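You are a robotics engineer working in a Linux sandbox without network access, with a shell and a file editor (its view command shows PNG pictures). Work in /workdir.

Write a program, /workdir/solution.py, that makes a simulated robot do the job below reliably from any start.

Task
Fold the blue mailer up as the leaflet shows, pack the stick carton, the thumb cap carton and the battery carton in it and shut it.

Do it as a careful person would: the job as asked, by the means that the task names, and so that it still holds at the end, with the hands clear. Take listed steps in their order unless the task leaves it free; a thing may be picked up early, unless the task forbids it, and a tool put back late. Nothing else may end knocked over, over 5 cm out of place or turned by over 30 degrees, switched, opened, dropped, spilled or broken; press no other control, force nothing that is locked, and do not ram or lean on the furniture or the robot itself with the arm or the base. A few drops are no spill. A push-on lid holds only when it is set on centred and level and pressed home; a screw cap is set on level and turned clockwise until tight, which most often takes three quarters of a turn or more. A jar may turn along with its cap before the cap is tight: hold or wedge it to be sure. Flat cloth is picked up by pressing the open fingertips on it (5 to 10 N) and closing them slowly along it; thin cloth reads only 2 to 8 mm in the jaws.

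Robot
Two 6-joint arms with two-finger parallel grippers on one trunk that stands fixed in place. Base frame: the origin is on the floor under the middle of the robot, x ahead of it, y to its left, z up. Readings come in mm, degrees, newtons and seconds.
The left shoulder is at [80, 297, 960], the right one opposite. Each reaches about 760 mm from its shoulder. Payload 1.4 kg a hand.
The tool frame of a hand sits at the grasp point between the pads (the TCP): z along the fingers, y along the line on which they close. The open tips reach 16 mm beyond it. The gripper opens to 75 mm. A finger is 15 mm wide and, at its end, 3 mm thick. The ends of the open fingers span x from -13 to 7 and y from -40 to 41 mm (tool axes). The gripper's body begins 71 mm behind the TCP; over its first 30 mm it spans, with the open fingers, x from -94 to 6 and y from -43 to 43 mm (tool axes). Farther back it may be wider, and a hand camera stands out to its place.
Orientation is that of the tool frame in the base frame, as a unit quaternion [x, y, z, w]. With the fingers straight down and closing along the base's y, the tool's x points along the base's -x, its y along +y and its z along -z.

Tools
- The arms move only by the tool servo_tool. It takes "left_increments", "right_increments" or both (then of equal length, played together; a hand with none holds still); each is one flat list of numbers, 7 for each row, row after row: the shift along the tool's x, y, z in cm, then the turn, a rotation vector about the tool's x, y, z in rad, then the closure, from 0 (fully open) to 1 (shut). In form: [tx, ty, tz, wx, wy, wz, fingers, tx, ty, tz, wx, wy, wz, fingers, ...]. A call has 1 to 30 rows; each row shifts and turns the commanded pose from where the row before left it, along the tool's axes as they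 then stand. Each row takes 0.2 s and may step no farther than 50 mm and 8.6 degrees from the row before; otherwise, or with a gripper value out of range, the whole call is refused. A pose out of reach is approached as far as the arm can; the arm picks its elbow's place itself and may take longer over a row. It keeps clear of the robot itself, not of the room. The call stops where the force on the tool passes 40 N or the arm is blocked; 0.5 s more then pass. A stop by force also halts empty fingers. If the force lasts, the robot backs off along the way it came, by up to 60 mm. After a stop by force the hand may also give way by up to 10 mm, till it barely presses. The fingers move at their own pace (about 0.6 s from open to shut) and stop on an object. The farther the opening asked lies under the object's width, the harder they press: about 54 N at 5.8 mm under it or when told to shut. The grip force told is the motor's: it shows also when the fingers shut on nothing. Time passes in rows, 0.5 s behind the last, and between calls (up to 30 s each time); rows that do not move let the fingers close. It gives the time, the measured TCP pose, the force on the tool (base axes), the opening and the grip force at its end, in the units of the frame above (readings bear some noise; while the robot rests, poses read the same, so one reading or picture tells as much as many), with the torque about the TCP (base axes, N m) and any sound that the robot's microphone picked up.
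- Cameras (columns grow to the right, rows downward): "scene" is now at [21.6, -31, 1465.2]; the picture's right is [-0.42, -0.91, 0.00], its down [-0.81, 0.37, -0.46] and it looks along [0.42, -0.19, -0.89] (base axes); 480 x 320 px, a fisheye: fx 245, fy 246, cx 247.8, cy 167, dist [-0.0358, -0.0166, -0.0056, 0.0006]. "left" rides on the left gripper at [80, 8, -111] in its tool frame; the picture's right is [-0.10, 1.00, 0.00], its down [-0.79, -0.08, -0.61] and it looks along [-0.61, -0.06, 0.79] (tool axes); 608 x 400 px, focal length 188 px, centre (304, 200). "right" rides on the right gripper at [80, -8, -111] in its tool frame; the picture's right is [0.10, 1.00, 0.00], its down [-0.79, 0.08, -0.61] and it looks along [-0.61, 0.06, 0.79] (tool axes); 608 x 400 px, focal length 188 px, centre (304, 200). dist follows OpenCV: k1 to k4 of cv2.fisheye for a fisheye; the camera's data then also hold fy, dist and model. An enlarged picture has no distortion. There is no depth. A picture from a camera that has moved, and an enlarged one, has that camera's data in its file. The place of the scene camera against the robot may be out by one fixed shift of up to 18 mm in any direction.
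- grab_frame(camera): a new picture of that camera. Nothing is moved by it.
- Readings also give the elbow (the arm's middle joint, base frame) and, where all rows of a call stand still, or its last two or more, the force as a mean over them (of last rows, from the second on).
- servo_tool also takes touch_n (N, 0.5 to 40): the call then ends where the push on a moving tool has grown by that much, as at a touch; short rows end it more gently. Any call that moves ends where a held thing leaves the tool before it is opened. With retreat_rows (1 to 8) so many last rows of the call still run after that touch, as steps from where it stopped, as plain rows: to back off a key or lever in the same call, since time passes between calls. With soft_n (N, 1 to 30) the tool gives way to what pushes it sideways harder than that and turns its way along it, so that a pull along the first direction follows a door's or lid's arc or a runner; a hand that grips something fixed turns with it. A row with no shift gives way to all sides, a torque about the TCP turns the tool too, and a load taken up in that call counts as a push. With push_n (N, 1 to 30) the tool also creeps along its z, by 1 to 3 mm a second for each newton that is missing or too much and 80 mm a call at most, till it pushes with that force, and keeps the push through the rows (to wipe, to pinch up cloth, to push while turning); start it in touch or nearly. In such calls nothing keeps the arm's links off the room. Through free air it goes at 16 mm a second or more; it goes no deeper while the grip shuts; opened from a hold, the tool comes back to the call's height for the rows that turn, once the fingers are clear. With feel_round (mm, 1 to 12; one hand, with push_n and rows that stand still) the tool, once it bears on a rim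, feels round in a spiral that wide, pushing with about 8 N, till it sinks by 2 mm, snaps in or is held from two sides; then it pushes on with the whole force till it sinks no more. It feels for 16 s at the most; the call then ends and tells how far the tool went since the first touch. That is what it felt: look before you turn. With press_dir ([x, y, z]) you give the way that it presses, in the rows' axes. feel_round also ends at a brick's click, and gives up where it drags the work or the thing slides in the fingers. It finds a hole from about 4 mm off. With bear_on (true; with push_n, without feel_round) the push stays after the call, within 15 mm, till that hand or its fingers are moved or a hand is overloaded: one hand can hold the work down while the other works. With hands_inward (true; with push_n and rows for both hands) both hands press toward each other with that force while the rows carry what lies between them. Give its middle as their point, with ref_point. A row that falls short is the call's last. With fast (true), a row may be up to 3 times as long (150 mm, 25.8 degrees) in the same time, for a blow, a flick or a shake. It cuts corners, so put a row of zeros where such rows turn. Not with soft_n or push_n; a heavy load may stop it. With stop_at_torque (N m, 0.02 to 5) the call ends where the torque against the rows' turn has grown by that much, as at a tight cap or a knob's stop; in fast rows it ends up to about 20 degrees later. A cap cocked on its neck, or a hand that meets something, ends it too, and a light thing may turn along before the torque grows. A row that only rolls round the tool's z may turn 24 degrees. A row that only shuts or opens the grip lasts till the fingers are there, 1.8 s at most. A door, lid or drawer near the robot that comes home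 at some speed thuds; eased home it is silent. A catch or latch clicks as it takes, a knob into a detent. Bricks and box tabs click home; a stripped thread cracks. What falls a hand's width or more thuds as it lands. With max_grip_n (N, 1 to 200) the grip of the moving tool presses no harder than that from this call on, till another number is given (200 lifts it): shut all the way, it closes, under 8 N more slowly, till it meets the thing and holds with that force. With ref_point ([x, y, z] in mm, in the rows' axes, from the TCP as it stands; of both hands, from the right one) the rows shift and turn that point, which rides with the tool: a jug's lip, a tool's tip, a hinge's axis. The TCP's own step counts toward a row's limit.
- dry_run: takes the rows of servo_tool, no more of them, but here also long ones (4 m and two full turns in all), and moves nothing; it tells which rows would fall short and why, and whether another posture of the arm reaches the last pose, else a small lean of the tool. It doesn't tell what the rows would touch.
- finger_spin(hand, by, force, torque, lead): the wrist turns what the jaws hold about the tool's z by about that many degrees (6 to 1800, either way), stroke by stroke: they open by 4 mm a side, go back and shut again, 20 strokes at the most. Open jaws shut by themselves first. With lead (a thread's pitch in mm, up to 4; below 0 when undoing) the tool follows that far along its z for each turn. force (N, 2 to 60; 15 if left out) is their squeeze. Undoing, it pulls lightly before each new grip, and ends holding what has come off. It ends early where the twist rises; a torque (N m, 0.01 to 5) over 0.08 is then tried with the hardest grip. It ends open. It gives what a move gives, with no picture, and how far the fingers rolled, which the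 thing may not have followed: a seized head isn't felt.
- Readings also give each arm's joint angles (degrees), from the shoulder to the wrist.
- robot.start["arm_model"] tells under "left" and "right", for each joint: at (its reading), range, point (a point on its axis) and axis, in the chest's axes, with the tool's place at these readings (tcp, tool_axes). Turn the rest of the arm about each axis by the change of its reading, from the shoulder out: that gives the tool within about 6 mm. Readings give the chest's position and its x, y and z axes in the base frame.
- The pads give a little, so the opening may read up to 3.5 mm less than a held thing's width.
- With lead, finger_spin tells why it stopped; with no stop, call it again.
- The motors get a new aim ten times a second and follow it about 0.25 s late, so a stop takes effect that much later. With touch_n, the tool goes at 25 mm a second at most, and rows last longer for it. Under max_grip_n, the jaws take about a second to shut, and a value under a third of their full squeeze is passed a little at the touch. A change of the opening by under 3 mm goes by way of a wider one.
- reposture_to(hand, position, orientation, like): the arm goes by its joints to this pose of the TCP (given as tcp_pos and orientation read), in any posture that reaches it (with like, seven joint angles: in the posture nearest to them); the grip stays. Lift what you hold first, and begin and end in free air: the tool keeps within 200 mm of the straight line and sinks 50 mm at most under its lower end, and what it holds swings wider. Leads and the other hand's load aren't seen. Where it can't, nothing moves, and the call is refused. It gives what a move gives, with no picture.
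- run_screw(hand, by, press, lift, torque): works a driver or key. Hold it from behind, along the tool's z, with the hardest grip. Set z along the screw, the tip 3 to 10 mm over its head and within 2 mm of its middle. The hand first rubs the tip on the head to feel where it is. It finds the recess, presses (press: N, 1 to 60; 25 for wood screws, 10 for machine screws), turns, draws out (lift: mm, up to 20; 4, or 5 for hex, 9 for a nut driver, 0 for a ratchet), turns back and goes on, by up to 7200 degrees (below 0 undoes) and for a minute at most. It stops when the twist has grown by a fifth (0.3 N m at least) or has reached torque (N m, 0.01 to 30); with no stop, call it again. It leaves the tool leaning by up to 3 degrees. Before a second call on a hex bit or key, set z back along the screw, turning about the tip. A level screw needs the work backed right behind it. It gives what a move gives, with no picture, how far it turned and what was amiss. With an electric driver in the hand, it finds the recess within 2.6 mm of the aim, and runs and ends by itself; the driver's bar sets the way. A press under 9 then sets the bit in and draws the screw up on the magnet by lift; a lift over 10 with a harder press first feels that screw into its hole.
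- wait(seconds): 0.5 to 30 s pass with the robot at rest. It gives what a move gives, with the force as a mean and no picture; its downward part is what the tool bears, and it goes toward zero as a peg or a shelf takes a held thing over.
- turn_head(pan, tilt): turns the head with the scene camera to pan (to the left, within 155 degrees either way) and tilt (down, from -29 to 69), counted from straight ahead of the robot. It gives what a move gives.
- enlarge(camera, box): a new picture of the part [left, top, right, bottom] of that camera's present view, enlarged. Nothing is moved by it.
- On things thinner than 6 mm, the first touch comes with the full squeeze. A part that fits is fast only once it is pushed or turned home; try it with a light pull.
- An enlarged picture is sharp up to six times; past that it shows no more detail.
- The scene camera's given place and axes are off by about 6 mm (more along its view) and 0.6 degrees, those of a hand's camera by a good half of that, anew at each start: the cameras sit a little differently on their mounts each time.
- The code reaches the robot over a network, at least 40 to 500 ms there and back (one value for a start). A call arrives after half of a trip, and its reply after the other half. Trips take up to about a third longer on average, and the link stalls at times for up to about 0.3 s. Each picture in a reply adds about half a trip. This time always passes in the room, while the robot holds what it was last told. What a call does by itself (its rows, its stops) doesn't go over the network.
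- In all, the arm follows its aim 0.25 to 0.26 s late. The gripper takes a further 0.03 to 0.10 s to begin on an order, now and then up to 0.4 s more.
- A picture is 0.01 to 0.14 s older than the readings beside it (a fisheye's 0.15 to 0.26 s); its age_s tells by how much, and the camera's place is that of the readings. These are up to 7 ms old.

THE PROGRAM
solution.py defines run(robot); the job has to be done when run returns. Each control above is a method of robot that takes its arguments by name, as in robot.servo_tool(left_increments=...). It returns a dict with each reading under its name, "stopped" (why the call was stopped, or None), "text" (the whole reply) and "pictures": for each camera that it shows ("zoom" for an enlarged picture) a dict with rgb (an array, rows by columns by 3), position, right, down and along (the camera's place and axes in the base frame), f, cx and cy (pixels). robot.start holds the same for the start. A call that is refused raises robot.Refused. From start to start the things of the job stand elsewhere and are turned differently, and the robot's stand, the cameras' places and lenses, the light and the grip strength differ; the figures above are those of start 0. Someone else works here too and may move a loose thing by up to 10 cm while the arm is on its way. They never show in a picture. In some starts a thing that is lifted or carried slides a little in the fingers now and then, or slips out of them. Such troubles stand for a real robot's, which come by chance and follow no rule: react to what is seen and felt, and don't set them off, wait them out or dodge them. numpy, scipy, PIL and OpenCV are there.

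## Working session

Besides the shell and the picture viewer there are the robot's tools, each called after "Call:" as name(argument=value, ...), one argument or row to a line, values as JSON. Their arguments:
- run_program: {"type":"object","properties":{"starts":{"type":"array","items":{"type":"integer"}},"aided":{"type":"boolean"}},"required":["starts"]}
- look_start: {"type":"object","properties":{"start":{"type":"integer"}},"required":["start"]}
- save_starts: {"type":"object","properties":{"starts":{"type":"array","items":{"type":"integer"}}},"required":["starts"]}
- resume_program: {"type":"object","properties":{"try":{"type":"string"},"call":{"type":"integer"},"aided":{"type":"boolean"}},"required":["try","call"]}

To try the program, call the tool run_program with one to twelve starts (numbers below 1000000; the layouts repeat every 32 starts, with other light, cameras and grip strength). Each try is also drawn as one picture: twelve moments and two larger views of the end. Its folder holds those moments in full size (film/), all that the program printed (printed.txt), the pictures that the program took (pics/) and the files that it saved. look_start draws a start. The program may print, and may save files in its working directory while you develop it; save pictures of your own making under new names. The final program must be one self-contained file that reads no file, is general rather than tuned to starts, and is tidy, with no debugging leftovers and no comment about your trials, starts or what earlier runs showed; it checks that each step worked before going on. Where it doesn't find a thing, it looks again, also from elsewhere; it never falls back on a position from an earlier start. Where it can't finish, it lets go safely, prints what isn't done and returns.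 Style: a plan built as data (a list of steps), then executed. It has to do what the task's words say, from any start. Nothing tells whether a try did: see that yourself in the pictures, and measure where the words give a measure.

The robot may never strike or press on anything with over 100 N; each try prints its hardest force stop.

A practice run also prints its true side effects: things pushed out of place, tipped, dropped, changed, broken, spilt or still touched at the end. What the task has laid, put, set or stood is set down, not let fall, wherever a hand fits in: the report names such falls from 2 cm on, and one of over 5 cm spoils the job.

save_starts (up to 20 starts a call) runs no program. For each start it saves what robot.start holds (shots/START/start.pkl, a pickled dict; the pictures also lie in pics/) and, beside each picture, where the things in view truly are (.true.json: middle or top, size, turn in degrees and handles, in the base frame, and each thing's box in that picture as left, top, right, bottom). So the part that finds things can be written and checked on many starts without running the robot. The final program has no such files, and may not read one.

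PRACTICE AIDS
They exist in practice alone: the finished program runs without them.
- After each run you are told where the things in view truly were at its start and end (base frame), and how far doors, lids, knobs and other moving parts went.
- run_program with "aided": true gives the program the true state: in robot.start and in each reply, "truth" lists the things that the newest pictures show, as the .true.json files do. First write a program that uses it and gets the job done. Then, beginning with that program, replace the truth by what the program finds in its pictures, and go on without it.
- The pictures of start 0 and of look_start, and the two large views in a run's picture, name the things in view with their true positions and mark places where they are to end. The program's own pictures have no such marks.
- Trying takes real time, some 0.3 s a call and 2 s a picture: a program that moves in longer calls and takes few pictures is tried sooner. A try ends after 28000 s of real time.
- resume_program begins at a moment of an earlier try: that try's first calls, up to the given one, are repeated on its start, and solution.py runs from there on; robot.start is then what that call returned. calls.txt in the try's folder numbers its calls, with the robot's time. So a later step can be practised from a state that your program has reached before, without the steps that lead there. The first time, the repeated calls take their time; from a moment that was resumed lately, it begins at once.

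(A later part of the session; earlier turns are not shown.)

```bash
cd /workdir && sed -n 290,543p dev/xlib.py; cat dev/x23.py
```

```text
    j.move(**{h:b.swing(h,Q(a0,gap=14).shifted(out))+[Q(a0,gap=14).shifted(out),Q(a0,gap=14),Q(a0)]}); stat(j,'at',h)
    A=list(range(a0+5,top+1,5))
    j.move(**{h:[Q(a,0.5+0.1*elastic(a-a0)/.035) for a in A]}); b.robot.wait(seconds=4); shot(j,(70*s,0,40),120); stat(j,f'to {top}',h)
    j.move(**{h:[Q(a,(a-90)/20) for a in range(top-5,89,-10)]+[Q(85,gap=15),Q(85,gap=15).shifted(out*(1,1,2))]}); shot(j); stat(j,'free',h)
def roll(j,s):
    b=j.body; h=hand_of(s); o=hand_of(-s); mv=lambda w,**k:j.move(**{h:w},**k)
    u=lambda a:vec(cos(a),0,sin(a))
    RR=lambda t:turn(Y*t)@turn(X*25)@tool_axes(-Z,-Y)
    def U(p,t,g=0,F=(0,0,0)): return j.aim(vec(p)-3*Y,RR(t),g,F,(0,g/2,16),s)
    def K(al,rho,r,t,g=0,F=1.5):
        be=al+rho; p=vec(88.2,0,1.5)+71.1*u(al)+6.8*u(al+rho/2)+r*u(be)+5*u(be-90)
        return U(p,t,g,F*u(be+90))
    def V(t,g,z,F=(-3,0,-2),close=None): return j.aim((89.7,0,z),RR(t),g if close is None else close,F,(0,-g/2,16),s)
    j.move(**{o:[G(j,s),G(j,s,dz=35,roll=3).slowly(8)],h:b.swing(h,U((275,-10,70),55))}); tstat(j,'lifted',o)
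    mv([U((265,-10,16),55),U((260,-10,10),55).slowly(),U((205,-5,12),55).slowly(8)])
    j.move(**{o:[G(j,s,dz=5).slowly(8),G(j,s).slowly(),G(j,s,0,12)]}); shot(j,(130*s,0,30),150); tstat(j,'lowered',o); j.box=true_blank(SPY.truth); mark(j,'under')
    mv([K(8,35,45,55),K(20,42,45,55),K(38,50,42,52),K(55,55,40,50)],step=12); shot(j,(100*s,0,50),120); stat(j,'55',h)
    mv([K(60,56,40,50,30),K(65,58,40,50,60),K(78,60,38,50,60),V(50,60,52),V(40,58,42),V(25,49,38)],step=12); shot(j,(70*s,0,50),120); tstat(j,'120',h)
    mv([V(10,38,28),V(3,34,22),V(0,34,12,(-1,0,-3))],step=12); tstat(j,'150',h); mark(j,'prelock')
    mv([V(0,g,12,(-1,0,0)) for g in (26,18)]+[V(0,12,12,(0,0,0),0)]*5,grip=35); shot(j,(70*s,0,50),120); tstat(j,'lock',h)
    mv([V(0,10,12,(0,0,0),30)]*3+[V(0,10,130,(0,0,0),30)],grip=200); park(j,h); shot(j,(70*s,0,50),120); tstat(j,'away',h)
def back_push(j,s,top,a0=65,wait=8):
    b=j.body; h=hand_of(s)
    def Q(a,F=0,gap=0,x=60):
        u=vec(0,cos(a),sin(a)); n=vec(0,sin(a),-cos(a))
        R=turn(Z*np.interp(a,(60,100,150),(8,4,0)))@turn(Y*np.interp(a,(90,150),(62,52)))@tool_axes(-Z,-Y)
        return j.aim(vec(x,51.5,1.5)+54*u+(np.interp(a,(90,150),(8.5,6))+gap)*n,R,0,-F*n,TIP,s)
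    j.move(**{h:b.swing(h,Q(a0,gap=25,x=175).shifted(Z*40))+[Q(a0,gap=25,x=165),Q(a0,gap=25),Q(a0)]}); stat(j,'behind',h)
    A=list(range(a0+5,top+1,5)); F=[0.8+0.28*np.radians(max(0,a-a0))/.054+np.interp(a,(130,155),(0,5)) for a in A]
    j.move(**{h:[Q(a,f) for a,f in zip(A,F)]}); b.robot.wait(seconds=wait); shot(j,(20*s,20,60),160); stat(j,f'to {top}',h)
    A=list(range(top-5,79,-10))
    j.move(**{h:[Q(a,max(0,(a-85)/12)) for a in A]+[Q(80,gap=20),Q(80,gap=20,x=165)]}); shot(j); stat(j,'free',h)
def ear(j,s,e,top=155,wall=86):
    b=j.body; h=hand_of(s)
    def Q(a,F=0,gap=0):
        u=vec(cos(a),-e*sin(a),0); n=vec(sin(a),e*cos(a),0)
        if e>0: R=turn(Z*np.interp(a,(-30,60,150),(8,-5,-35)))@turn(Y*52)@tool_axes(-Z,-Y); d=np.interp(a,(0,90,150),(8,3,7))
        else: R=turn(Z*np.interp(a,(0,90,150),(-32,-15,8)))@turn(Y*45)@tool_axes(-Z,X); d=np.interp(a,(0,90,150),(6,6,8))
        W=turn(X*(wall-90+np.interp(a,(-10,30,90,150),(0,10,8,-6)))) if e>0 else np.eye(3)
        return j.aim(vec(85,51.5*e,1.5)+W@(vec(0,0,20)+35*u+(d+gap)*n),R,0,-F*W@n,TIP,s)
    a0=-5
    out=j.box.R@vec(50*s,0,35)
    j.move(**{h:b.swing(h,Q(a0,gap=14).shifted(out))+[Q(a0,gap=14).shifted(out),Q(a0,gap=14),Q(a0)]})
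    A=list(range(a0+5,top+1,5))
    j.move(**{h:[Q(a,0.5+0.1*elastic(a-a0)/.035) for a in A]}); b.robot.wait(seconds=4); shot(j,(70*s,0,40),120); stat(j,f'to {top}',h)
    j.move(**{h:[Q(a,(a-90)/20) for a in range(top-5,89,-10)]+[Q(85,gap=15),Q(85,gap=15).shifted(out*(1,1,2))]}); shot(j); stat(j,'free',h)
def recatch(j,s,a0=40):
    b=j.body; h=hand_of(-s); R0=turn(Y*-40)@tool_axes(-Z,-X); sg=np.sign(R0[1,1])
    def P(a,g=56,F=(0,0,0),dz=0): return j.aim((-66,-53-70*cos(a),dz+70*sin(a)-20),R0,g,F,(0,-sg*max(g,3)/2,16),s)
    j.move(**{h:b.swing(h,P(a0,dz=70))+[P(a0,dz=20),P(a0).slowly(8)]+[P(a,F=(0,3,0)) for a in range(a0+5,91,5)]+[P(90,g,F=(0,3,0)) for g in (40,30,20,10,0,0,0)]+[G(j,s,0,12)]}); tstat(j,'pinch',h)
def W(j,s,g=0,F=0,dz=0,roll=0): return j.aim((84.8,-3,38+dz),turn(Y*roll)@turn(X*20)@tool_axes(-Z,-Y),g,(0,0,-F),TIP,s)
def roll(j,s,H,up=35):
    b=j.body; h=hand_of(s); o=hand_of(-s); mv=lambda w,**k:j.move(**{h:w},**k)
    u=lambda a:vec(cos(a),0,sin(a))
    RR=lambda t:turn(Y*t)@turn(X*25)@tool_axes(-Z,-Y)
    def U(p,t,g=0,F=(0,0,0)): return j.aim(vec(p)-3*Y,RR(t),g,F,(0,g/2,16),s)
    def K(al,rho,r,t,g=0,F=1.5):
        be=al+rho; p=vec(88.2,0,1.5)+71.1*u(al)+6.8*u(al+rho/2)+r*u(be)+5*u(be-90)
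        return U(p,t,g,F*u(be+90))
    def V(t,g,z,F=(-3,0,-2),close=None): return j.aim((89.7,0,z),RR(t),g if close is None else close,F,(0,-g/2,16),s)
    j.move(**{o:[H(),H(dz=up,roll=3).slowly(8)],h:b.swing(h,U((275,-10,70),55))}); shot(j,(130*s,0,30),150); tstat(j,'lifted',o)
    mv([U((265,-10,16),55),U((260,-10,10),55).slowly(),U((205,-5,12),55).slowly(8)])
    j.move(**{o:[H(dz=5).slowly(8),H().slowly(),H(0,12)]}); shot(j,(130*s,0,30),150); tstat(j,'lowered',o); j.box=true_blank(SPY.truth); mark(j,'under')
    mv([K(8,35,45,55),K(20,42,45,55),K(38,50,42,52),K(55,55,40,50)],step=12); shot(j,(100*s,0,50),120); stat(j,'55',h)
    mv([K(60,56,40,50,30),K(65,58,40,50,60),K(78,60,38,50,60),V(50,60,52),V(40,58,42),V(25,49,38)],step=12); shot(j,(70*s,0,50),120); tstat(j,'120',h)
    mv([V(10,38,28),V(3,34,22),V(0,34,12,(-1,0,-3))],step=12); tstat(j,'150',h); mark(j,'prelock')
    mv([V(0,g,15,(-1,0,0)) for g in (26,18)]+[V(0,12,15,(0,0,0),0)]*5+[V(0,10,13,(0,0,-15),0)]*2,grip=12); tstat(j,'lock',h)
    mv([V(0,10,13,(0,0,0),0)]*2+[V(0,10,13,(0,0,0),25)]*4+[V(0,10,100,(0,0,0),25)]); tstat(j,'up',h)
    T=lambda z,F=0:j.aim((83,0,z),turn(Y*5)@tool_axes(-Z,X),0,(0,0,-F),TIP,s)
    mv([T(100),T(84),T(75,2).slowly(),T(75,18),T(75,18),T(75),T(110)],grip=200); shot(j,(70*s,0,50),120); tstat(j,'pressed',h)
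def ear(j,s,e,top=155,wall=86):
    b=j.body; h=hand_of(s)
    def Q(a,F=0,gap=0):
        u=vec(cos(a),-e*sin(a),0); n=vec(sin(a),e*cos(a),0)
        if e>0: R=turn(Z*np.interp(a,(-30,60,150),(0,-8,-35)))@turn(Y*52)@tool_axes(-Z,-Y); d=np.interp(a,(0,90,150),(8,3,7))
        else: R=turn(Z*np.interp(a,(0,90,150),(-32,-15,8)))@turn(Y*45)@tool_axes(-Z,X); d=np.interp(a,(0,90,150),(6,6,8))
        W=turn(X*e*(wall-90))
        return j.aim(vec(85,51.5*e,1.5)+W@(vec(0,0,20)+35*u+(d+gap)*n),R,0,-F*W@n,TIP,s)
    a0=-5
    out=j.box.R@vec(50*s,0,35)
    j.move(**{h:b.swing(h,Q(a0,gap=14).shifted(out))+[Q(a0,gap=14).shifted(out),Q(a0,gap=14),Q(a0)]})
    A=list(range(a0+5,top+1,5))
    j.move(**{h:[Q(a,0.5+0.1*elastic(a-a0)/.035) for a in A]}); b.robot.wait(seconds=4); shot(j,(70*s,0,40),120); stat(j,f'to {top}',h)
    j.move(**{h:[Q(a,(a-90)/20) for a in range(top-5,89,-10)]+[Q(85,gap=15),Q(85,gap=15).shifted(out*(1,1,2))]}); shot(j); stat(j,'free',h)
def HS(j,s): return lambda F=(0,0,0),dz=0: j.aim((158,0,3+dz),turn(Y*38)@tool_axes(-Z,X),70,F,(6,0,15),s)
def overfold(j,wait=15):
    b=j.body; R0=turn(Y*-28)@tool_axes(-Z,-X); sg=np.sign(R0[1,1])
    def P(a,F=0,T=0,g=30,gap=0):
        u=vec(0,-cos(a),sin(a)); n=vec(0,-sin(a),-cos(a))
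        return j.aim(vec(-30,-51.5,1.5)+53*u+(1.5+gap)*n,R0,g,-F*n-T*u,(5,-sg*g/2,16))
    press(j,'right',HS(j,1),22)
    j.move(left=[P(90,2,g=0),P(90,2,g=0),P(90,3,g=15),P(90,3),P(90,3)]); tstat(j,'open','left')
    F=lambda a:0.28*min(elastic(a),np.radians(a-48))/.053+np.interp(a,(125,155),(0,9))
    for A in (range(95,126,5),range(130,156,5)):
        j.move(left=[P(a,F(a),np.interp(a,(90,110,140),(1,2,0))) for a in A]); shot(j,(0,-20,40),140); tstat(j,f'to {A[-1]}','left')
    b.robot.wait(seconds=wait)
    j.move(left=[P(a,(a-90)/10) for a in range(150,89,-10)]+[P(90,gap=13)]); tstat(j,'free','left')
    j.move(left=[G(j,1,30).slowly(12)]+[G(j,1,g) for g in (20,10,0,0,0)]+[G(j,1,0,12)]); tstat(j,'pinch','left'); unpress(j,'right',HS(j,1))
def chain_aims(j,s):
    u=lambda a:vec(cos(a),0,sin(a))
    RR=lambda t:turn(Y*t)@turn(X*np.interp(t,(0,50),(30,25)))@tool_axes(-Z,-Y)
    def U(p,t,g=0,F=(0,0,0)): return j.aim(vec(p)-3*Y,RR(t),g,F,(0,g/2,16),s)
    def K(al,rho,r,t,g=0,F=1.5):
        be=al+rho; p=vec(88.2,0,1.5)+71.1*u(al)+6.8*u(al+rho/2)+r*u(be)+5*u(be-90)
        return U(p,t,g,F*u(be+90))
    def V(t,g,z,F=(-3,0,-2),close=None): return j.aim((89.7,0,z),RR(t),g if close is None else close,F,(0,-g/2,16),s)
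    return U,K,V
def curl(j,s):
    b=j.body; h=hand_of(s); o=hand_of(-s); mv=lambda w,**k:j.move(**{h:w},**k); U,K,V=chain_aims(j,s); H=lambda *a,**k:G(j,s,*a,**k)
    j.move(**{o:[H(),H(dz=28,roll=3).slowly(8)],h:b.swing(h,U((275,-10,70),55))}); tstat(j,'lifted',o)
    mv([U((265,-10,16),55),U((260,-10,10),55).slowly(),U((205,-5,12),55).slowly(8)])
    j.move(**{o:[H(dz=5).slowly(8),H().slowly(),H(0,12)]})
    mv([K(8,35,45,55),K(20,42,45,55),K(38,50,42,52),K(55,55,40,50)],step=12); stat(j,'55',h)
    mv([U((175,0,75),52),U((235,-10,55),55),U((255,-15,70),52),U((240,-25,170),45)],step=20); shot(j); stat(j,'curled',h)
def E(j,s,wall,g=0,F=0,back=0,dz=0,roll=0):
    W=turn(X*(wall-90)); R=turn(Y*-roll)@W@turn(X*42)@tool_axes(-Z,-Y)
    return j.aim(vec(-85,51.5,1.5)+W@vec(0,-25,38)-back*R[:,2]+dz*Z,R,g,(0,0,-F),TIP,s)
def roll(j,s,H,up=28):
    b=j.body; h=hand_of(s); o=hand_of(-s); mv=lambda w,**k:j.move(**{h:w},**k); U,K,V=chain_aims(j,s)
    j.move(**{o:[H(),H(dz=up,roll=3).slowly(8)],h:b.swing(h,U((275,-10,70),55))}); shot(j,(130*s,0,30),150); tstat(j,'lifted',o)
    mv([U((265,-10,16),55),U((260,-10,10),55).slowly(),U((205,-5,12),55).slowly(8)])
    j.move(**{o:[H(dz=5).slowly(8),H().slowly(),H(F=14)]}); shot(j,(100*s,0,30),170); tstat(j,'lowered',o); j.box=true_blank(SPY.truth)
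    mv([K(8,35,45,55),K(20,42,45,55),K(38,50,42,52),K(55,55,40,50),K(60,56,40,50,30),K(65,58,40,50,60),K(78,60,38,50,60),V(50,60,52),V(40,58,42),V(25,49,38)],step=12); shot(j,(70*s,0,50),120); tstat(j,'120',h)
    mv([V(10,38,28),V(3,34,22),V(0,34,12,(-1,0,-3))],step=12); tstat(j,'150',h); mark(j,f'prelock{s}')
    mv([V(0,g,14,(-1,0,-2)) for g in (26,18)]+[V(0,12,14,(0,0,-2),0)]*4,grip=11); tstat(j,'11',h)
    for g in (14,18,24):
        if b.arms[h].opening>9.6: mv([V(0,10,13,(0,0,-2),0)]*5,grip=g); tstat(j,g,h)
    mv([V(0,10,13,(0,0,-12),0)]*2); tstat(j,'lock',h)
    mv([V(0,10,13,(0,0,0),0)]*2+[V(0,10,13,(0,0,0),25)]*4+[V(0,10,100,(0,0,0),25)]); tstat(j,'up',h)
    T=lambda z,F=0:j.aim((83.5,0,z),turn(Z*-25)@turn(Y*15)@tool_axes(-Z,X),0,(0,0,-F),TIP,s)
    mv([T(100),T(84),T(75,2).slowly(),T(75,18),T(75,18),T(75),T(110)],grip=200); shot(j,(70*s,0,50),120); tstat(j,'pressed',h)
def grasp(j,s,F=12):
    h=hand_of(-s); j.move(**{h:j.body.swing(h,G(j,s,40,dz=70))+[G(j,s,40,dz=35),G(j,s,40).slowly(10)]+[G(j,s,g) for g in(25,10,0,0,0)]+[G(j,s,0,F)]},grip=200); tstat(j,'grasp',h)
def ungrasp(j,s):
    h=hand_of(-s); j.move(**{h:[G(j,s),G(j,s)]+[G(j,s,30)]*3+[G(j,s,30,dz=70),G(j,s,30,dz=110).shifted(j.box.R@vec(-110*s,-20,0))]})
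def W(j,s,g=0,F=0,dz=0,roll=0): return j.aim((84.8,-3,38+dz),turn(Y*roll)@turn(X*30)@tool_axes(-Z,-Y),g,(0,0,-F),TIP,s)
def roll(j,s,H,up=28):
    b=j.body; h=hand_of(s); o=hand_of(-s); mv=lambda w,**k:j.move(**{h:w},**k); U,K,V=chain_aims(j,s)
    j.move(**{o:[H(),H(dz=up,roll=3).slowly(8)],h:b.swing(h,U((275,-10,70),55))}); shot(j,(130*s,0,30),150); tstat(j,'lifted',o)
    mv([U((265,-10,16),55),U((260,-10,10),55).slowly(),U((205,-5,12),55).slowly(8)])
    j.move(**{o:[H(dz=5).slowly(8),H().slowly(),H(F=14)]}); shot(j,(100*s,0,30),170); tstat(j,'lowered',o); j.box=true_blank(SPY.truth)
    mv([K(8,35,45,55),K(20,42,45,55),K(38,50,42,52),K(55,55,40,50),K(60,56,40,50,30),K(65,58,40,50,60),K(78,60,38,50,60),V(50,60,52),V(40,58,42),V(25,49,38)],step=12); shot(j,(70*s,0,50),120); tstat(j,'120',h)
    mv([V(10,38,28),V(3,34,22),V(0,34,12,(-1,0,-3))],step=12); tstat(j,'150',h)
def lock(j,s):
    b=j.body; h=hand_of(s); mv=lambda w,**k:j.move(**{h:w},**k); U,K,V=chain_aims(j,s)
    mv([V(0,g,14,(-1,0,-2)) for g in (26,18)]+[V(0,12,14,(0,0,-2),0)]*4,grip=14); tstat(j,'14',h)
    for g in (18,24):
        if b.arms[h].opening>9.6: mv([V(0,10,13,(0,0,-2),0)]*5,grip=g); tstat(j,g,h)
    mv([V(0,10,13,(0,0,0),0)]*2+[V(0,10,13,(0,0,0),25)]*4+[V(0,10,100,(0,0,0),25).shifted(j.box.R@Y*-25)]); tstat(j,'up',h)
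    T=lambda z,F=0,y=-12:j.aim((84,y,z),turn(X*22)@turn(Y*10)@tool_axes(-Z,X),0,(0,0,-F),TIP,s)
    mv([T(100,y=-25),T(86),T(75,2).slowly(),T(75,18),T(75,18)],grip=200); stat(j,'press',h)
    mv([T(75),T(110)]); shot(j,(70*s,0,50),120); tstat(j,'pressed',h)
def lock(j,s):
    b=j.body; h=hand_of(s); mv=lambda w,**k:j.move(**{h:w},**k); U,K,V=chain_aims(j,s)
    mv([V(0,g,20,(-1,0,0)) for g in (26,18)]+[V(0,12,20,(0,0,0),0)]*5+[V(0,10,20,(0,0,0),13)]*3,grip=26); tstat(j,'hard',h)
    mv([V(0,10,24,(0,0,0),13)]+[V(0,10,24,(0,0,0),0)]*5+[V(0,10,z,(0,0,-F),0) for z,F in((22,5),(18,10),(14,14),(11,16),(10,16),(10,16))],grip=6); tstat(j,'slid',h)
    mv([V(0,10,13,(0,0,0),0)]+[V(0,10,13,(0,0,0),25)]*4+[V(0,10,100,(0,0,0),25).shifted(j.box.R@Y*-25)],grip=200); tstat(j,'up',h)
    T=lambda z,F=0,y=-10:j.aim((84,y,z),turn(X*18)@turn(Y*10)@tool_axes(-Z,X),0,(0,0,-F),TIP,s)
    mv([T(100,y=-25),T(86),T(75,2).slowly(),T(75,27),T(75,27),T(75,27)]); stat(j,'press',h)
    mv([T(75),T(110)]); shot(j,(70*s,0,50),120); tstat(j,'pressed',h)
def hinge(p,axis,a): return Frame(p,turn(axis*a))@Frame(-vec(p))
def lid_frame(bw,lid): return hinge((0,51.5,1.5),X,bw)@hinge((0,122.3,1.5),X,lid)
def WG(j,s,bw,lid,a,g=0,back=0,F=0):
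    P=lid_frame(bw,lid)@hinge((76.7,0,1.5),-Y,a); R=turn(Z*-30)@tool_axes(-Y,X)
    return j.aim(P(vec(76.7+44,122.3+54,1.5)-back*R[:,2]),P.R@R,g,(0,0,-F),TIP,s)
def wings(j):
    b=j.body; bw=KNOWN.get('BW',86); l0=KNOWN.get('Lid',0); both=lambda f,**k:j.move(**{hand_of(s):f(s) for s in(1,-1)},**k)
    both(lambda s:b.swing(hand_of(s),WG(j,s,bw,l0,0,40,80))); 
    both(lambda s:[WG(j,s,bw,l0,0,40,80),WG(j,s,bw,l0,0,40,35),WG(j,s,bw,l0,0,40).slowly(10)]+[WG(j,s,bw,l0,0,g) for g in(25,12,0,0,0)],grip=200); shot(j,(0,40,100),220); tstat(j,'pinch','left'); tstat(j,'pinch','right')
    j.box=level_frame(425,0,740,-90); both(lambda s:[WG(j,s,bw,l0,0).shifted(Z*5).slowly(8)]); tstat(j,'moved','left')
    both(lambda s:[WG(j,s,bw,-4,a,F=1) for a in range(0,101,5)]); shot(j,(0,20,100),180); tstat(j,'folded','left'); tstat(j,'folded','right')
    both(lambda s:[WG(j,s,bw,l,np.interp(l,(15,30),(100,92)),F=2) for l in range(0,36,5)]); shot(j,(0,20,100),180); tstat(j,'pulled','left'); tstat(j,'pulled','right')
    both(lambda s:[WG(j,s,bw,35,90,14)]*3+[WG(j,s,bw,35,90,14,45)]); shot(j,(0,20,100),180); tstat(j,'free','left')
    both(lambda s:[WG(j,s,bw,20,60,14,70)]); shot(j,(0,20,100),180); tstat(j,'away','left')
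def WG(j,s,bw,lid,a,g=0,back=0,F=0):
    P=lid_frame(bw,lid)@hinge((76.7,0,1.5),-Y,a); R=turn(Z*-(30 if s<0 else 60-0.6*max(lid,0)))@tool_axes(-Y,X)
    return j.aim(P(vec(76.7+(44 if s<0 else 40),122.3+56,1.5)-back*R[:,2]),P.R@R,g,(0,0,-F),TIP,s)
def wings(j):
    b=j.body; bw=KNOWN.get('BW',90); l0=KNOWN.get('Lid',0); both=lambda f,**k:j.move(**{hand_of(s):f(s) for s in(1,-1)},**k)
    both(lambda s:b.swing(hand_of(s),WG(j,s,bw,l0,0,40,80))); 
    both(lambda s:[WG(j,s,bw,l0,0,40,80),WG(j,s,bw,l0,0,40,35),WG(j,s,bw,l0,0,40).slowly(10)]+[WG(j,s,bw,l0,0,g) for g in(25,12,0,0,0,0)],grip=20); tstat(j,'pinch','left'); tstat(j,'pinch','right')
    j.box=level_frame(430,0,740,-90); both(lambda s:[WG(j,s,bw,l0,0).shifted(Z*5).slowly(8)]); tstat(j,'moved','left')
    both(lambda s:[WG(j,s,bw,0,a,F=2) for a in range(0,99,7)]); shot(j,(0,20,100),180); tstat(j,'folded','left'); tstat(j,'folded','right')
    both(lambda s:[WG(j,s,bw,l,np.interp(l,(15,30),(98,92)),F=3) for l in range(0,36,5)]); shot(j,(0,20,100),180); tstat(j,'pulled','left'); tstat(j,'pulled','right')
    both(lambda s:[WG(j,s,bw,35,90,14)]*3+[WG(j,s,bw,35,90,14,40)],grip=200); shot(j,(0,20,100),180); tstat(j,'free','left')
    both(lambda s:[WG(j,s,bw,35,90,14,40).shifted(j.box.R@vec(110*s,0,40))]); shot(j,(0,20,100),180); tstat(j,'away','left')
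def HT(j,s): return lambda F=(0,0,0),dz=0: j.aim((87+dz*.5,5,74+dz),turn(Y*42)@tool_axes(-Z,X),60,F,(-2,0,15),s)
def tuck_aim(j,s,bw,lid,a,F=0,gap=0,r=48):
    P=lid_frame(bw,lid)@hinge((0,221.9,1.5),X,a); t=bw-90+lid+a
    R=turn(X*np.interp(t,(30,90,160),(-10,5,25)))@turn(Y*35)@tool_axes(-Z,X)
    n=P.R@Z; u=P.R@Y
    return j.aim(P((18,221.9+r,-gap-np.interp(t,(30,60,90,120,160),(3,2,2,2,3)))),R,0,F*n-0.4*F*u*(a<80),TIP,s)
def tuck(j,s=-1):
    b=j.body; h=hand_of(s); o=hand_of(-s); bw=KNOWN.get('BW',90); l0=KNOWN.get('Lid',35); mv=lambda w,**k:j.move(**{h:w},**k)
    press(j,o,HT(j,-s),15); stat(j,'hold',o)
    Q=lambda *a,**k:tuck_aim(j,s,bw,*a,**k); F=lambda a:0.5+0.24*elastic(a)/.048
    mv(b.swing(h,Q(l0,0,gap=20).shifted(Z*50))+[Q(l0,0,gap=20),Q(l0,0)]); shot(j,(0,0,100),180); stat(j,'at',h)
    L=lambda a:np.interp(a,(0,40,115),(l0,45,45))
    for A in(range(5,61,5),range(65,121,5)):
        mv([Q(L(a),a,F(a)) for a in A]); shot(j,(0,0,100),180); stat(j,f'to {A[-1]}',h)
    mv([Q(l,np.interp(l,(45,60,70),(120,116,110)),F(110),r=np.interp(l,(45,55,70),(48,44,28))) for l in range(48,71,3)]); shot(j,(0,0,100),180); stat(j,'in',h)
    mv([Q(70,105,0,gap=15,r=28),Q(70,105,0,gap=15,r=28).shifted(Z*70)]); shot(j,(0,0,100),180); stat(j,'off',h)
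    def P(l,F=0,gap=0): return j.aim(lid_frame(bw,l)((20,205,-gap)),turn(Y*25)@tool_axes(-Z,X),0,(0,0,-F),TIP,s)
    mv([P(65,gap=20),P(65)]+[P(l,4).slowly(6) for l in range(70,91,5)]+[P(90,12)]*3); shot(j,(0,0,100),180); stat(j,'shut',h)
    j.move(**{h:[P(90),P(90,gap=100)],o:[HT(j,-s)(),HT(j,-s)(dz=100)]}); b.robot.wait(seconds=5); shot(j,(0,0,70),150); stat(j,'end',h)
def WG(j,s,bw,lid,a,g=0,back=0,F=0):
    P=lid_frame(bw,lid)@hinge((76.7,0,1.5),-Y,a); R=turn(Z*-(30-0.2*max(lid,0) if s<0 else 60-0.6*max(lid,0)))@tool_axes(-Y,X)
    return j.aim(P(vec(76.7+(43 if s<0 else 38),122.3+62,1.5)-back*R[:,2]),P.R@R,g,(0,0,-F),TIP,s)
def wings(j,top=44):
    b=j.body; bw=KNOWN.get('BW',90); l0=KNOWN.get('Lid',0); both=lambda f,**k:j.move(**{hand_of(s):f(s) for s in(1,-1)},**k)
    both(lambda s:b.swing(hand_of(s),WG(j,s,bw,l0,0,40,80))); 
    both(lambda s:[WG(j,s,bw,l0,0,40,80),WG(j,s,bw,l0,0,40,35),WG(j,s,bw,l0,0,40).slowly(10)]+[WG(j,s,bw,l0,0,g) for g in(25,12,0,0,0,0)],grip=20); tstat(j,'pinch','left')
    j.box=level_frame(430,0,740,-90); both(lambda s:[WG(j,s,bw,l0,0).shifted(Z*5).slowly(8)])
    both(lambda s:[WG(j,s,bw,0,a,F=2) for a in range(0,99,7)]); tstat(j,'folded','left')
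    both(lambda s:[WG(j,s,bw,l,np.interp(l,(15,30,top),(98,92,87)),F=3) for l in range(0,top+1,4)]); shot(j,(0,20,100),180); tstat(j,'pulled','left'); tstat(j,'pulled','right'); mark(j,'pulled')
def letgo(j,top=44):
    b=j.body; bw=90
    for s in(1,-1):
        h=hand_of(s); A=lambda *a:WG(j,s,bw,top,87,*a)
        j.move(**{h:[A(0)]+[A(32)]*3},grip=200); tstat(j,'open',h)
        j.move(**{h:[A(32,35),A(32,50).shifted(j.box.R@vec(20*s,0,20)),A(32,50).shifted(j.box.R@vec(110*s,0,60))]}); shot(j,(0,20,100),180); tstat(j,'away',h)
def LP(j,s,l,F=(0,0,0),gap=0,r=58,x=10,bw=90): return j.aim(lid_frame(bw,l)((x,122.3+r,-gap-np.interp(l,(30,90),(2.5,0)))),turn(X*np.interp(l,(30,70),(-8,0)))@turn(Y*30)@tool_axes(-Z,X),0,F,(6,0,16),s)
def lid_down(j,top=44):
    b=j.body; bw=90; l0=KNOWN.get('Lid',36)
    def off(s):
        h=hand_of(s); A=lambda *a:WG(j,s,bw,top,87,*a)
        j.move(**{h:[A(0)]+[A(26)]*3+[A(26,35),A(26,45).shifted(j.box.R@vec(20*s,0,20)),A(26,45).shifted(j.box.R@vec(90*s,20,50))]},grip=200); tstat(j,'away',h)
    off(1)
    j.move(right=b.swing('right',LP(j,1,l0,gap=25,x=110).shifted(Z*30))+[LP(j,1,l0,gap=25),LP(j,1,l0,(0,-.7,-2)).slowly()]); shot(j,(0,20,100),180); stat(j,'on lid','right')
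    off(-1); stat(j,'held','right')
    j.move(right=[LP(j,1,l,(0,-1.2*cos(l),-np.interp(l,(36,90),(2.5,5)))).slowly(6) for l in range(int(l0)+4,90,4)]+[LP(j,1,90,(0,0,-8))]); shot(j,(0,0,70),160); stat(j,'down','right')
def HT(j,s): return lambda F=(0,0,0),dz=0: j.aim((86,12,74+dz),turn(Y*30)@turn(X*25)@tool_axes(-Z,-Y),0,F,(4,-2,16),s)
def over_edge(a,fw=84):
    F=vec(0,-51.5-71*cos(fw)-1.5,1.5+71*sin(fw))
    L=np.arange(90,30,-.25); d=[(lid_frame(90,l)@hinge((0,221.9,1.5),X,a)).inverse()(F)[2] for l in L]
    return L[np.argmax(np.array(d)>3)]
def TQ(j,s,lid,a,F=0,gap=0,r=54,T=0):
    P=lid_frame(90,lid)@hinge((0,221.9,1.5),X,a); t=lid+a
    R=turn(X*np.interp(t,(45,100,160),(-5,5,27)))@turn(Y*35)@tool_axes(-Z,X)
    return j.aim(P((-15,221.9+r,-gap-np.interp(t,(45,90,120,160),(2,0,2,3)))),R,0,F*P.R@Z-T*P.R@Y,(6,0,16),s)
def tuck(j,s=1):
    b=j.body; h=hand_of(s); o=hand_of(-s); mv=lambda w,**k:j.move(**{h:w},**k); Q=lambda *a,**k:TQ(j,s,*a,**k)
    press(j,o,HT(j,-s),22); stat(j,'hold',o); b.robot.wait(seconds=5)
    mv([LP(j,1,l) for l in (85,70,55,45)]+[LP(j,1,40,gap=20)]); shot(j,(0,0,100),180); stat(j,'free',h); l0=KNOWN.get('Lid',46); mark(j,'trapped')
    mv([Q(l0,0,gap=20),Q(l0,0)]+[Q(l,np.interp(l,(l0,86),(0,10)),1) for l in np.linspace(l0,86,8)],step=15); stat(j,'edge',h)
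    F=lambda a:1+0.24*elastic(a)/.045
    for A in(range(15,56,5),range(60,86,5),range(88,101,2)):
        mv([Q(over_edge(a),a,F(a),T=np.interp(a,(40,80),(0,1.5)),r=np.interp(a,(85,100),(54,48))) for a in A],step=12); shot(j,(0,-20,80),160); stat(j,f'to {A[-1]} {over_edge(A[-1])}',h)
    mv([Q(l,a,F(a),r=48,T=1.5) for l,a in((50,103),(46,108),(45,114),(45,120))],step=12); shot(j,(0,-20,80),160); stat(j,'clear',h)
    mv([Q(l,np.interp(l,(45,60,70),(120,116,110)),F(110),r=np.interp(l,(45,55,70),(48,44,28)),T=-1) for l in range(48,71,3)],step=12); shot(j,(0,-20,80),160); stat(j,'in',h)
    mv([Q(70,105,0,gap=15,r=28),Q(70,105,0,gap=15,r=28).shifted(Z*70)]); shot(j,(0,-20,80),160); stat(j,'off',h)
    P=lambda l,F=0,gap=0:LP(j,s,l,(0,0,-F),gap,r=82)
    mv([P(60,gap=20),P(60)]+[P(l,4).slowly(6) for l in range(65,91,5)]+[P(90,14)]*3); shot(j,(0,0,70),150); stat(j,'shut',h)
    j.move(**{h:[P(90),P(90,gap=100)],o:[HT(j,-s)(),HT(j,-s)(dz=100)]}); b.robot.wait(seconds=5); shot(j,(0,0,70),150); stat(j,'end',h)
def run(robot):
    j=begin(robot,Job); b=j.body
    def done(n): j.box=true_blank(SPY.truth); mark(j,n); j.at_step=n
    def see(): j.box=true_blank(SPY.truth)
    if j.at_step=='bw':
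        overfold(j); done('over')
    if j.at_step=='over':
        j.move(left=[G(j,1),G(j,1,dz=8)]); j.box=level_frame(392,20,740,-90); j.move(left=[G(j,1,dz=8).slowly(12),G(j,1,0,3).slowly()]); see(); j.move(left=[G(j,1,0,12)]); see()
        ear(j,1,1,153,wall=68); see(); ear(j,1,-1,145,wall=90); done('right')
    if j.at_step=='right':
        grasp(j,-1); ungrasp(j,1); shot(j); done('handed')
    if j.at_step=='handed':
        ear(j,-1,1,153,wall=66); see(); ear(j,-1,-1,145,wall=90); done('left')
    if j.at_step=='left':
        w=KNOWN.get('BW',65)
        j.move(left=b.swing('left',E(j,1,w,36,back=70))+[E(j,1,w,36,back=40),E(j,1,w,36).slowly(10)]+[E(j,1,w,g) for g in (25,12,0,0,0)]); tstat(j,'ear','left')
        j.move(left=[E(j,1,a,0,(a-w)/4) for a in np.linspace(w,90,6)]+[E(j,1,90,0,15)]); tstat(j,'up','left'); ungrasp(j,-1); shot(j); done('earheld'); need('FW',78)
    if j.at_step=='earheld':
        roll(j,1,lambda **k:E(j,1,90,**k)); done('prelock1')
    if j.at_step=='prelock1':
        lock(j,1); done('rolled'); need('RWT',80)
    if j.at_step=='rolled':
        j.move(right=b.swing('right',W(j,1,40,dz=70))+[W(j,1,40,dz=40),W(j,1,40).slowly(10)]+[W(j,1,g) for g in(25,15,0,0,0)]+[W(j,1,0,14)],grip=200); tstat(j,'grasp','right')
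        j.move(left=[E(j,1,90),E(j,1,90)]+[E(j,1,90,25)]*3+[E(j,1,90,25,back=90)]); shot(j); done('side')
    if j.at_step=='side':
        roll(j,-1,lambda **k:W(j,1,**k)); done('prelock2')
    if j.at_step=='prelock2':
        lock(j,-1); done('rolled2')
    if j.at_step=='rolled2':
        need('LWT',78)
        j.move(right=[W(j,1),W(j,1)]+[W(j,1,25)]*3+[W(j,1,25,dz=70).shifted(j.box.R@Y*-30),W(j,1,25,dz=110).shifted(j.box.R@vec(90,-40,0))],left=[b.arms['left'].aim.shifted(j.box.R@vec(-80,-30,40))]); shot(j); done('box')
    if j.at_step=='box':
        wings(j); j.at_step='pulled'
    if j.at_step=='pulled':
        letgo(j); done('wings')
    if j.at_step=='wings':
        need('Lid',15); tuck(j); done('shut')
```

Call:
resume_program(
  try="071_start11",
  call=183,
  aided=true,
)

```text
start 11: the program crashed; ended at 542 s after 7 calls; force stops 0; side effects: none; picture: runs/072_start11/film.png
truly, at the start (base frame, mm): blue mailer middle [407.0, 59.0, 741.0], turned -83.0 degrees; stick carton middle [381.0, -243.0, 748.0], turned 163.0 degrees; blue mailer inside top [411.0, 59.0, 743.0], turned -83.0 degrees; thumb cap carton middle [583.0, -174.0, 748.0], turned 2.0 degrees; battery carton middle [354.0, -139.0, 748.0], turned -106.0 degrees; blue mailer front wall middle [321.0, 48.0, 741.0], turned to 0.0 degrees (shut 90.0, open 0.0); blue mailer right front ear middle [336.0, -59.0, 741.0], turned to -0.0 degrees (shut 90.0, open 0.0); blue mailer left front ear middle [308.0, 155.0, 741.0], turned to -0.0 degrees (shut 90.0, open 0.0); blue mailer right inner wall middle [432.0, -140.0, 741.0], turned to -0.0 degrees (shut 90.0, open 0.0); blue mailer right wall top middle [428.0, -103.0, 741.0], turned to -0.0 degrees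 (shut 90.0, open 0.0); blue mailer right outer wall middle [423.0, -64.0, 741.0], turned to -0.0 degrees (shut 90.0, open 0.0); blue mailer left outer wall middle [391.0, 182.0, 741.0], turned to -0.0 degrees (shut 90.0, open 0.0); blue mailer left wall top middle [386.0, 220.0, 741.0], turned to -0.0 degrees (shut 90.0, open 0.0); blue mailer back wall middle [493.0, 70.0, 741.0], turned to -0.0 degrees (shut 90.0, open 0.0); blue mailer right back ear middle [505.0, -37.0, 741.0], turned to 0.0 degrees (shut 90.0, open 0.0); blue mailer left inner wall middle [381.0, 258.0, 741.0], turned to -0.0 degrees (shut 90.0, open 0.0)
truly, at the end (base frame, mm): blue mailer middle [355.0, 7.0, 741.0], turned -103.0 degrees; stick carton middle [393.0, -212.0, 748.0], turned -179.0 degrees; blue mailer inside top [359.0, 6.0, 743.0], turned -103.0 degrees; thumb cap carton middle [583.0, -174.0, 748.0], turned 2.0 degrees; battery carton middle [499.0, -279.0, 748.0], turned 178.0 degrees; blue mailer back wall middle [404.0, -5.0, 777.0], turned to 91.1 degrees (shut 90.0, open 0.0); blue mailer lid middle [384.0, 0.0, 858.0], turned to 22.1 degrees (shut 90.0, open 0.0); blue mailer right back ear middle [363.0, -83.0, 775.0], turned to 89.5 degrees (shut 90.0, open 0.0); blue mailer right inner wall middle [337.0, -73.0, 779.0], turned to 98.9 degrees (shut 90.0, open 0.0); blue mailer right wall top middle [336.0, -77.0, 813.0], turned to 80.4 degrees (shut 90.0, open 0.0); blue mailer right lid wing middle [344.0, -72.0, 847.0], turned to 85.7 degrees (shut 90.0, open 0.0); blue mailer right outer wall middle [335.0, -80.0, 777.0], turned to 89.7 degrees (shut 90.0, open 0.0); blue mailer left lid wing middle [379.0, 83.0, 847.0], turned to 83.7 degrees (shut 90.0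, open 0.0); blue mailer left wall top middle [373.0, 90.0, 813.0], turned to 89.6 degrees (shut 90.0, open 0.0); blue mailer right front ear middle [305.0, -69.0, 778.0], turned to 89.5 degrees (shut 90.0, open 0.0); blue mailer left inner wall middle [372.0, 86.0, 778.0], turned to 89.8 degrees (shut 90.0, open 0.0)
truly, parts that move: blue mailer front wall turns from 90 (shut) to 0 (open) degrees: 0 at the start, 0 to 84.5 on the way, 84.5 at the end; blue mailer right front ear turns from 90 (shut) to 0 (open) degrees: -0 at the start, -0 to 89.5 on the way, 89.5 at the end; blue mailer left front ear turns from 90 (shut) to 0 (open) degrees: -0 at the start, -0 to 89.8 on the way, 89.4 at the end; blue mailer right inner wall turns from 90 (shut) to 0 (open) degrees: -0 at the start, -0 to 98.9 on the way, 98.9 at the end; blue mailer right wall top turns from 90 (shut) to 0 (open) degrees: -0 at the start, -0 to 80.5 on the way, 80.4 at the end; blue mailer right outer wall turns from 90 (shut) to 0 (open) degrees: -0 at the start, -0 to 89.7 on the way, 89.7 at the end; blue mailer left outer wall turns from 90 (shut) to 0 (open) degrees: -0 at the start, -0 to 89.6 on the way, 89.6 at the end; blue mailer left wall top turns from 90 (shut) to 0 (open) degrees: -0 at the start, -0 to 89.7 on the way, 89.6 at the end
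away tcp[169.3 -57.7 156. ] d[-1.1  0.7  2.4] rot[0.1 0.2 0.2] F[-1.4  1.6  0.3] w26.6 M(431,-1,741) -89 t0 BW=91 FW=84 LFE=90 LIW=90 LLW=88 LOW=90 LWT=90 Lid=36 RLW=88 RWT=80 TF=-5
on lid tip[  6.2  25.1 119.9] aim[  4.8  20.8 124.4] F[-0.6  4.5  0.3] w0 M(436,5,741) -87 t0 BW=91 FW=84 LFE=89 LIW=90 LLW=88 LOW=90 LWT=90 Lid=36 RLW=88 RWT=80 TF=-4
away tcp[-167.6  -57.8  164.5] d[ 2.5 -0.   1.8] rot[ 0.7 -0.6 -0. ] F[ 2.   1.  -0.9] w26.2 M(421,3,741) -90 t0 BW=91 FW=84 LLW=84 LWT=90 Lid=22 RFE=90 RIW=99 RLW=86 ROW=90 RWT=80 TF=-1
held tip[  6.   23.3 119.4] aim[  4.8  20.8 124.4] F[-1.5  4.2  0.3] w0 M(421,3,741) -90 t0 BW=91 FW=84 LLW=84 LWT=90 Lid=22 RFE=90 RIW=99 RLW=86 ROW=90 RWT=80 TF=-1
down tip[ 22.4 -18.   48.6] aim[ 4.8 -6.5 76.8] F[0.2 0.2 1.3] w0 M(355,7,741) -103 t0 BW=91 FW=84 LIW=90 LLW=84 LWT=90 Lid=22 RFE=90 RIW=99 RLW=86 ROW=90 RWT=80
## down call 190 M(355,7,741) -103 t0 BW=91 FW=84 LIW=90 LLW=84 LWT=90 Lid=22 RFE=90 RIW=99 RLW=86 ROW=90 RWT=80
Traceback (most recent call last):
  File "solution.py", line 1139, in run
    lid_down(j); done('down'); need('Lid',70)
                               ~~~~^^^^^^^^^^
  File "solution.py", line 591, in need
    assert FAKE or (v and v[0]>lo),(n,v)
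           ^^^^^^^^^^^^^^^^^^^^^^^
AssertionError: ('Lid', [22.1])
```

```bash
cd /workdir && sed -n 1,95p dev/p2_vision.py; cat mk.sh; cat dev/fake.py
```

```text
# ------------------------------------------------------------------ vision

class View:
    """A picture with its camera."""

    def __init__(self, data, error):
        self.rgb, self.f = data["rgb"], data["f"]
        self.scale = vec(data["f"], data.get("fy", data["f"]))
        self.centre = vec(data["cx"], data["cy"])
        self.dist = data["dist"] if data.get("model") == "fisheye" else None
        axes = Rotation.from_matrix(np.column_stack([data["right"], data["down"], data["along"]])).as_matrix()
        self.stated = Frame(data["position"], axes)
        self.frame = error @ self.stated
        smooth = cv2.GaussianBlur(self.rgb.astype(np.float32), (0, 0), 0.7)
        self.blue = (smooth[..., 2] - smooth[..., 0]) / (smooth[..., 2] + smooth[..., 0] + 25)

    def project(self, points):
        c = (np.asarray(points, float) - self.frame.p) @ self.frame.R
        if self.dist is None:
            gain = 1 / np.maximum(c[..., 2:], 1e-3)
        else:
            r = np.linalg.norm(c[..., :2], axis=-1, keepdims=True) + 1e-9
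            angle = np.arctan2(r, c[..., 2:])
            gain = angle * np.polyval([*self.dist[::-1], 1], angle ** 2) / r
        return self.centre + self.scale * gain * c[..., :2]

    def sample(self, image, pixels):
        grid = (np.clip(pixels, -1e4, 1e4) - 0.5).astype(np.float32)
        return cv2.remap(image, grid[..., 0], grid[..., 1], cv2.INTER_LINEAR)


def blank_outline():
    """The right half of the flat blank's cut edges, the card on their left."""
    ear = [(128, 54.5), (132, 58), (132, 104), (107, 118.5), (85, 120), (85, 122.3)]
    front = [(0, -111.5), (7.4, -114.6), (10.5, -122.3)] + [(x, -y) for x, y in ear[::-1]]
    side = [(132, -53), (159.5, -53), (159.8, -48.5), (235, -45.5), (235, 45.5), (159.8, 48.5), (159.5, 53), (132, 53)]
    wing = [(76.7, 124.5), (88, 125.5), (100, 130), (112, 137.5), (125, 149.5), (138.5, 166), (138.5, 192.5),
            (76.7, 214), (76.7, 221.5), (72, 221.9)]
    tuck = [(50 + 22 * cos(a), 263.7 + 22 * sin(a)) for a in np.linspace(0, 90, 5)] + [(0, 285.7)]
    return [front, side, ear, wing + tuck]


def edge_samples(line, spacing=5):
    """Points along a polyline with their outward normals."""
    points, normals = [], []
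    for a, b in zip(np.array(line[:-1], float), np.array(line[1:], float)):
        length = np.linalg.norm(b - a)
        count = int(length / spacing) if length > 6 else 0
        for share in (np.arange(count) + 0.5) / max(count, 1):
            points.append([*(a + share * (b - a)), 3])
            normals.append([(b - a)[1] / length, (a - b)[0] / length, 0])
    return np.reshape(points, (-1, 3)), np.reshape(normals, (-1, 3))


def flat_edges():
    points, normals = (np.vstack(part) for part in zip(*map(edge_samples, blank_outline())))
    return np.vstack([points, points * (-1, 1, 1)]), np.vstack([normals, normals * (-1, 1, 1)])


def find_edges(view, points, normals, reach):
    """For each model point: its pixel, the outward direction, how far off blue meets wood, and if it does."""
    pixels = view.project(points)
    along = view.project(points + 0.5 * np.cross(Z, normals)) - pixels
    out = along[:, ::-1] * (1, -1) / (np.linalg.norm(along, axis=1, keepdims=True) + 1e-9)
    out *= np.sign(((view.project(points + 0.5 * normals) - pixels) * out).sum(1, keepdims=True))
    steps = np.arange(-reach - 3, reach + 3.01, 0.5)
    blue = view.sample(view.blue, pixels[:, None] + out[:, None] * steps[:, None])
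    drop = (blue[:, 4:-8] - blue[:, 8:-4]) * (blue[:, :-12] > 0.12) * (blue[:, 12:] < -0.05)
    drop *= 1 - 0.5 * (steps[6:-6] / reach) ** 2
    best = np.clip(drop.argmax(1), 1, drop.shape[1] - 2)
    before, peak, after = (drop[np.arange(len(best)), best + i] for i in (-1, 0, 1))
    fine = 0.25 * (before - after) / np.minimum(before - 2 * peak + after, -1e-3) * (before > 0) * (after > 0)
    ahead = (points - view.frame.p) @ view.frame.R[:, 2] > 20
    return pixels, out, steps[6:-6][best] + np.clip(fine, -0.5, 0.5), (peak > 0.1) & ahead


def fit_flat(view, blank, reaches=(45, 45, 30, 20, 12, 8, 5, 4, 3, 3)):
    """Lay the flat blank's outline on a picture: its frame, the fit's information and the edge points met."""
    points, normals = flat_edges()
    for reach in reaches:
        placed = blank(points)
        pixels, out, miss, found = find_edges(view, placed, normals @ blank.R.T, reach)
        if found.sum() < 20:
            return blank, np.zeros((6, 6)), 0
        moves = [axis for axis in np.eye(3)] + [np.cross(axis, placed - blank.p) / 100 for axis in np.eye(3)]
        J = np.column_stack([((view.project(placed + 0.1 * m) - pixels) * out).sum(1) * 10 for m in moves])
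        change = np.zeros(6)
        for _ in range(6):
            weight = found / (1 + ((miss - J @ change) / max(0.5, reach / 6)) ** 2)
            information = (J.T * weight) @ J
            change = np.linalg.solve(information + np.eye(6) * 0.003 * reach, (J.T * weight) @ miss)
        blank = Frame(blank.p + change[:3], turn(np.degrees(change[3:] / 100)) @ blank.R)
    return blank, information, int((found & (np.abs(miss - J @ change) < 1)).sum())


#!/bin/bash
# mk.sh experiment.py [run_dir state_name]
cd /workdir; cat dev/p[0-9]* dev/dbg.py dev/xlib.py $1 > solution.py
if [ -n "$2" ]; then python3 - "$2" "$3" <<'P'
import sys,base64,pickle,glob
d=sorted(glob.glob(f'runs/{sys.argv[1]}*'))[-1]
b=open(f'{d}/st_{sys.argv[2]}.pkl','rb').read()
open('solution.py','a').write(f"\nSTATE={base64.b64encode(b)!r}\n"); print('resume',d,'call',pickle.loads(b)['n'])
P
fi
python3 -m py_compile solution.py
"""offline run of solution.py against a kinematic stub: prints out-of-reach rows and row counts"""
import sys,pickle,numpy as np,os
from scipy.spatial.transform import Rotation
src=open('/workdir/solution.py').read(); G={'__name__':'sol'}; exec(src,G)
Frame,turn=G['Frame'],G['turn']
class Fake:
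    def __init__(s):
        s.start=pickle.load(open('/workdir/shots/11/start.pkl','rb')); s.n=0; s.job=None; s.w={'left':75,'right':75}
    def reply(s):
        r=dict(s.start); b=s.job.body; r['text']=''; r['stopped']=None
        for h,a in b.arms.items():
            t=G['chain'](h,a.joints)[0]
            r[h+'_tcp_pos']=t.p; r[h+'_orientation']=Rotation.from_matrix(t.R).as_quat(); r[h+'_grip_width']=a.aim.opening; r[h+'_wrist_force']=[0,0,0]
        B=s.job.box; r['truth']=[dict(name='blue mailer',centre=list(B.p),yaw=G['heading'](B.R[:,0]),tilt=0)]
        r['pictures']=dict(r['pictures'],zoom=r['pictures']['scene'])
        return r
    def servo_tool(s,**k):
        s.n+=1
        if '-v' in sys.argv: print('   [call',s.n,{a:len(v)//7 for a,v in k.items() if 'incr' in a},']')
        return s.reply()
    def __getattr__(s,k): return lambda **kw: s.reply()
F=Fake()
ob=G['begin']
def begin(robot,make):
    j=ob(robot,make); F.job=j
    if 'BOX' in os.environ: x,y,w=eval(os.environ['BOX']); j.box=G['level_frame'](x,y,740,w-90)
    if 'AT' in os.environ: j.at_step=os.environ['AT']
    pass; G['SPY'].truth=F.reply()['truth']; return j
G['begin']=begin
LOW={}
def mark(j,n): print('##',n,{k:round(v) for k,v in LOW.items()}); LOW.clear()
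G['mark']=mark
orows=G['Arm'].rows_to; cnt={'left':0,'right':0}
def rows_to(a,aim):
    r=orows(a,aim); m=G['solve_joints'](a.hand,a.command)[1]; c=G['chest_clearance'](a.command); cnt[a.hand]+=len(r)
    for k,v in((a.hand[0]+'m',m),(a.hand[0]+'c',c)): LOW[k]=min(LOW.get(k,99),v)
    if min(m,c)<3: print(f'   !! {a.hand} margin {m:.0f} chest {c:.0f} at',F.job.box.inverse()(aim.tool.p),'q',G['solve_joints'](a.hand,a.command)[0].round())
    if '-r' in sys.argv: print('      row',cnt[a.hand],a.hand,F.job.box.inverse()(aim.tool(aim.touch)),aim.opening,aim.force)
    return r
G['Arm'].rows_to=rows_to
def balls(a):
    t,P,A=G['chain'](a.hand,a.joints); w=a.aim.opening/2
    L=[((0,s*w,z),r) for s in(1,-1) for z,r in((12,5),(-10,10))]+[((x,s*(w+12),z),r) for s in(1,-1) for x,z,r in((-5,-35,14),(-35,-35,14),(-8,-58,16),(-45,-58,16),(-80,-60,14))]
    L+=[((x,y,-88),20) for x in(-12,-45,-76) for y in(-25,25)]+[((-44,0,z),34) for z in(-120,-150,-180)]+[((88,0,-124),24),((45,0,-135),10)]
    C=[t(p) for p,r in L]+[P[4],P[3],(P[3]+P[4])/2]+[P[2]+(P[3]-P[2])*k for k in(0,.2,.4,.6,.8)]; R=[r for p,r in L]+[45,45,40]+[45]*5
    C+=[P[4]+A[4]*G['HANDS'][a.hand]*k for k in(35,70)]; R+=[34,34]
    return np.array(C),np.array(R)
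omove=G['Body'].move
def move(b,step=30,grip=None,**ways):
    import copy
    paths={h:b.arms[h].path(w,step) for h,w in ways.items()}; worst=(1e9,)
    for i in range(max(map(len,paths.values()))):
        S=[]
        for h,a in b.arms.items():
            c=copy.copy(a)
            if h in paths: c.aim=paths[h][min(i,len(paths[h])-1)]; c.joints=G['solve_joints'](h,c.aim.tool)[0]
            S.append(balls(c))
        D=np.linalg.norm(S[0][0][:,None]-S[1][0],axis=2)-S[0][1][:,None]-S[1][1]
        worst=min(worst,(D.min(),i,np.unravel_index(D.argmin(),D.shape)))
    if worst[0]<25: print(f'   !! arms {worst[0]:.0f} mm at row {worst[1]} balls',[int(v) for v in worst[2]])
    return omove(b,step,grip,**ways)
G['Body'].move=move
G['FAKE']=True; os.chdir('/tmp'); G['run'](F)
```

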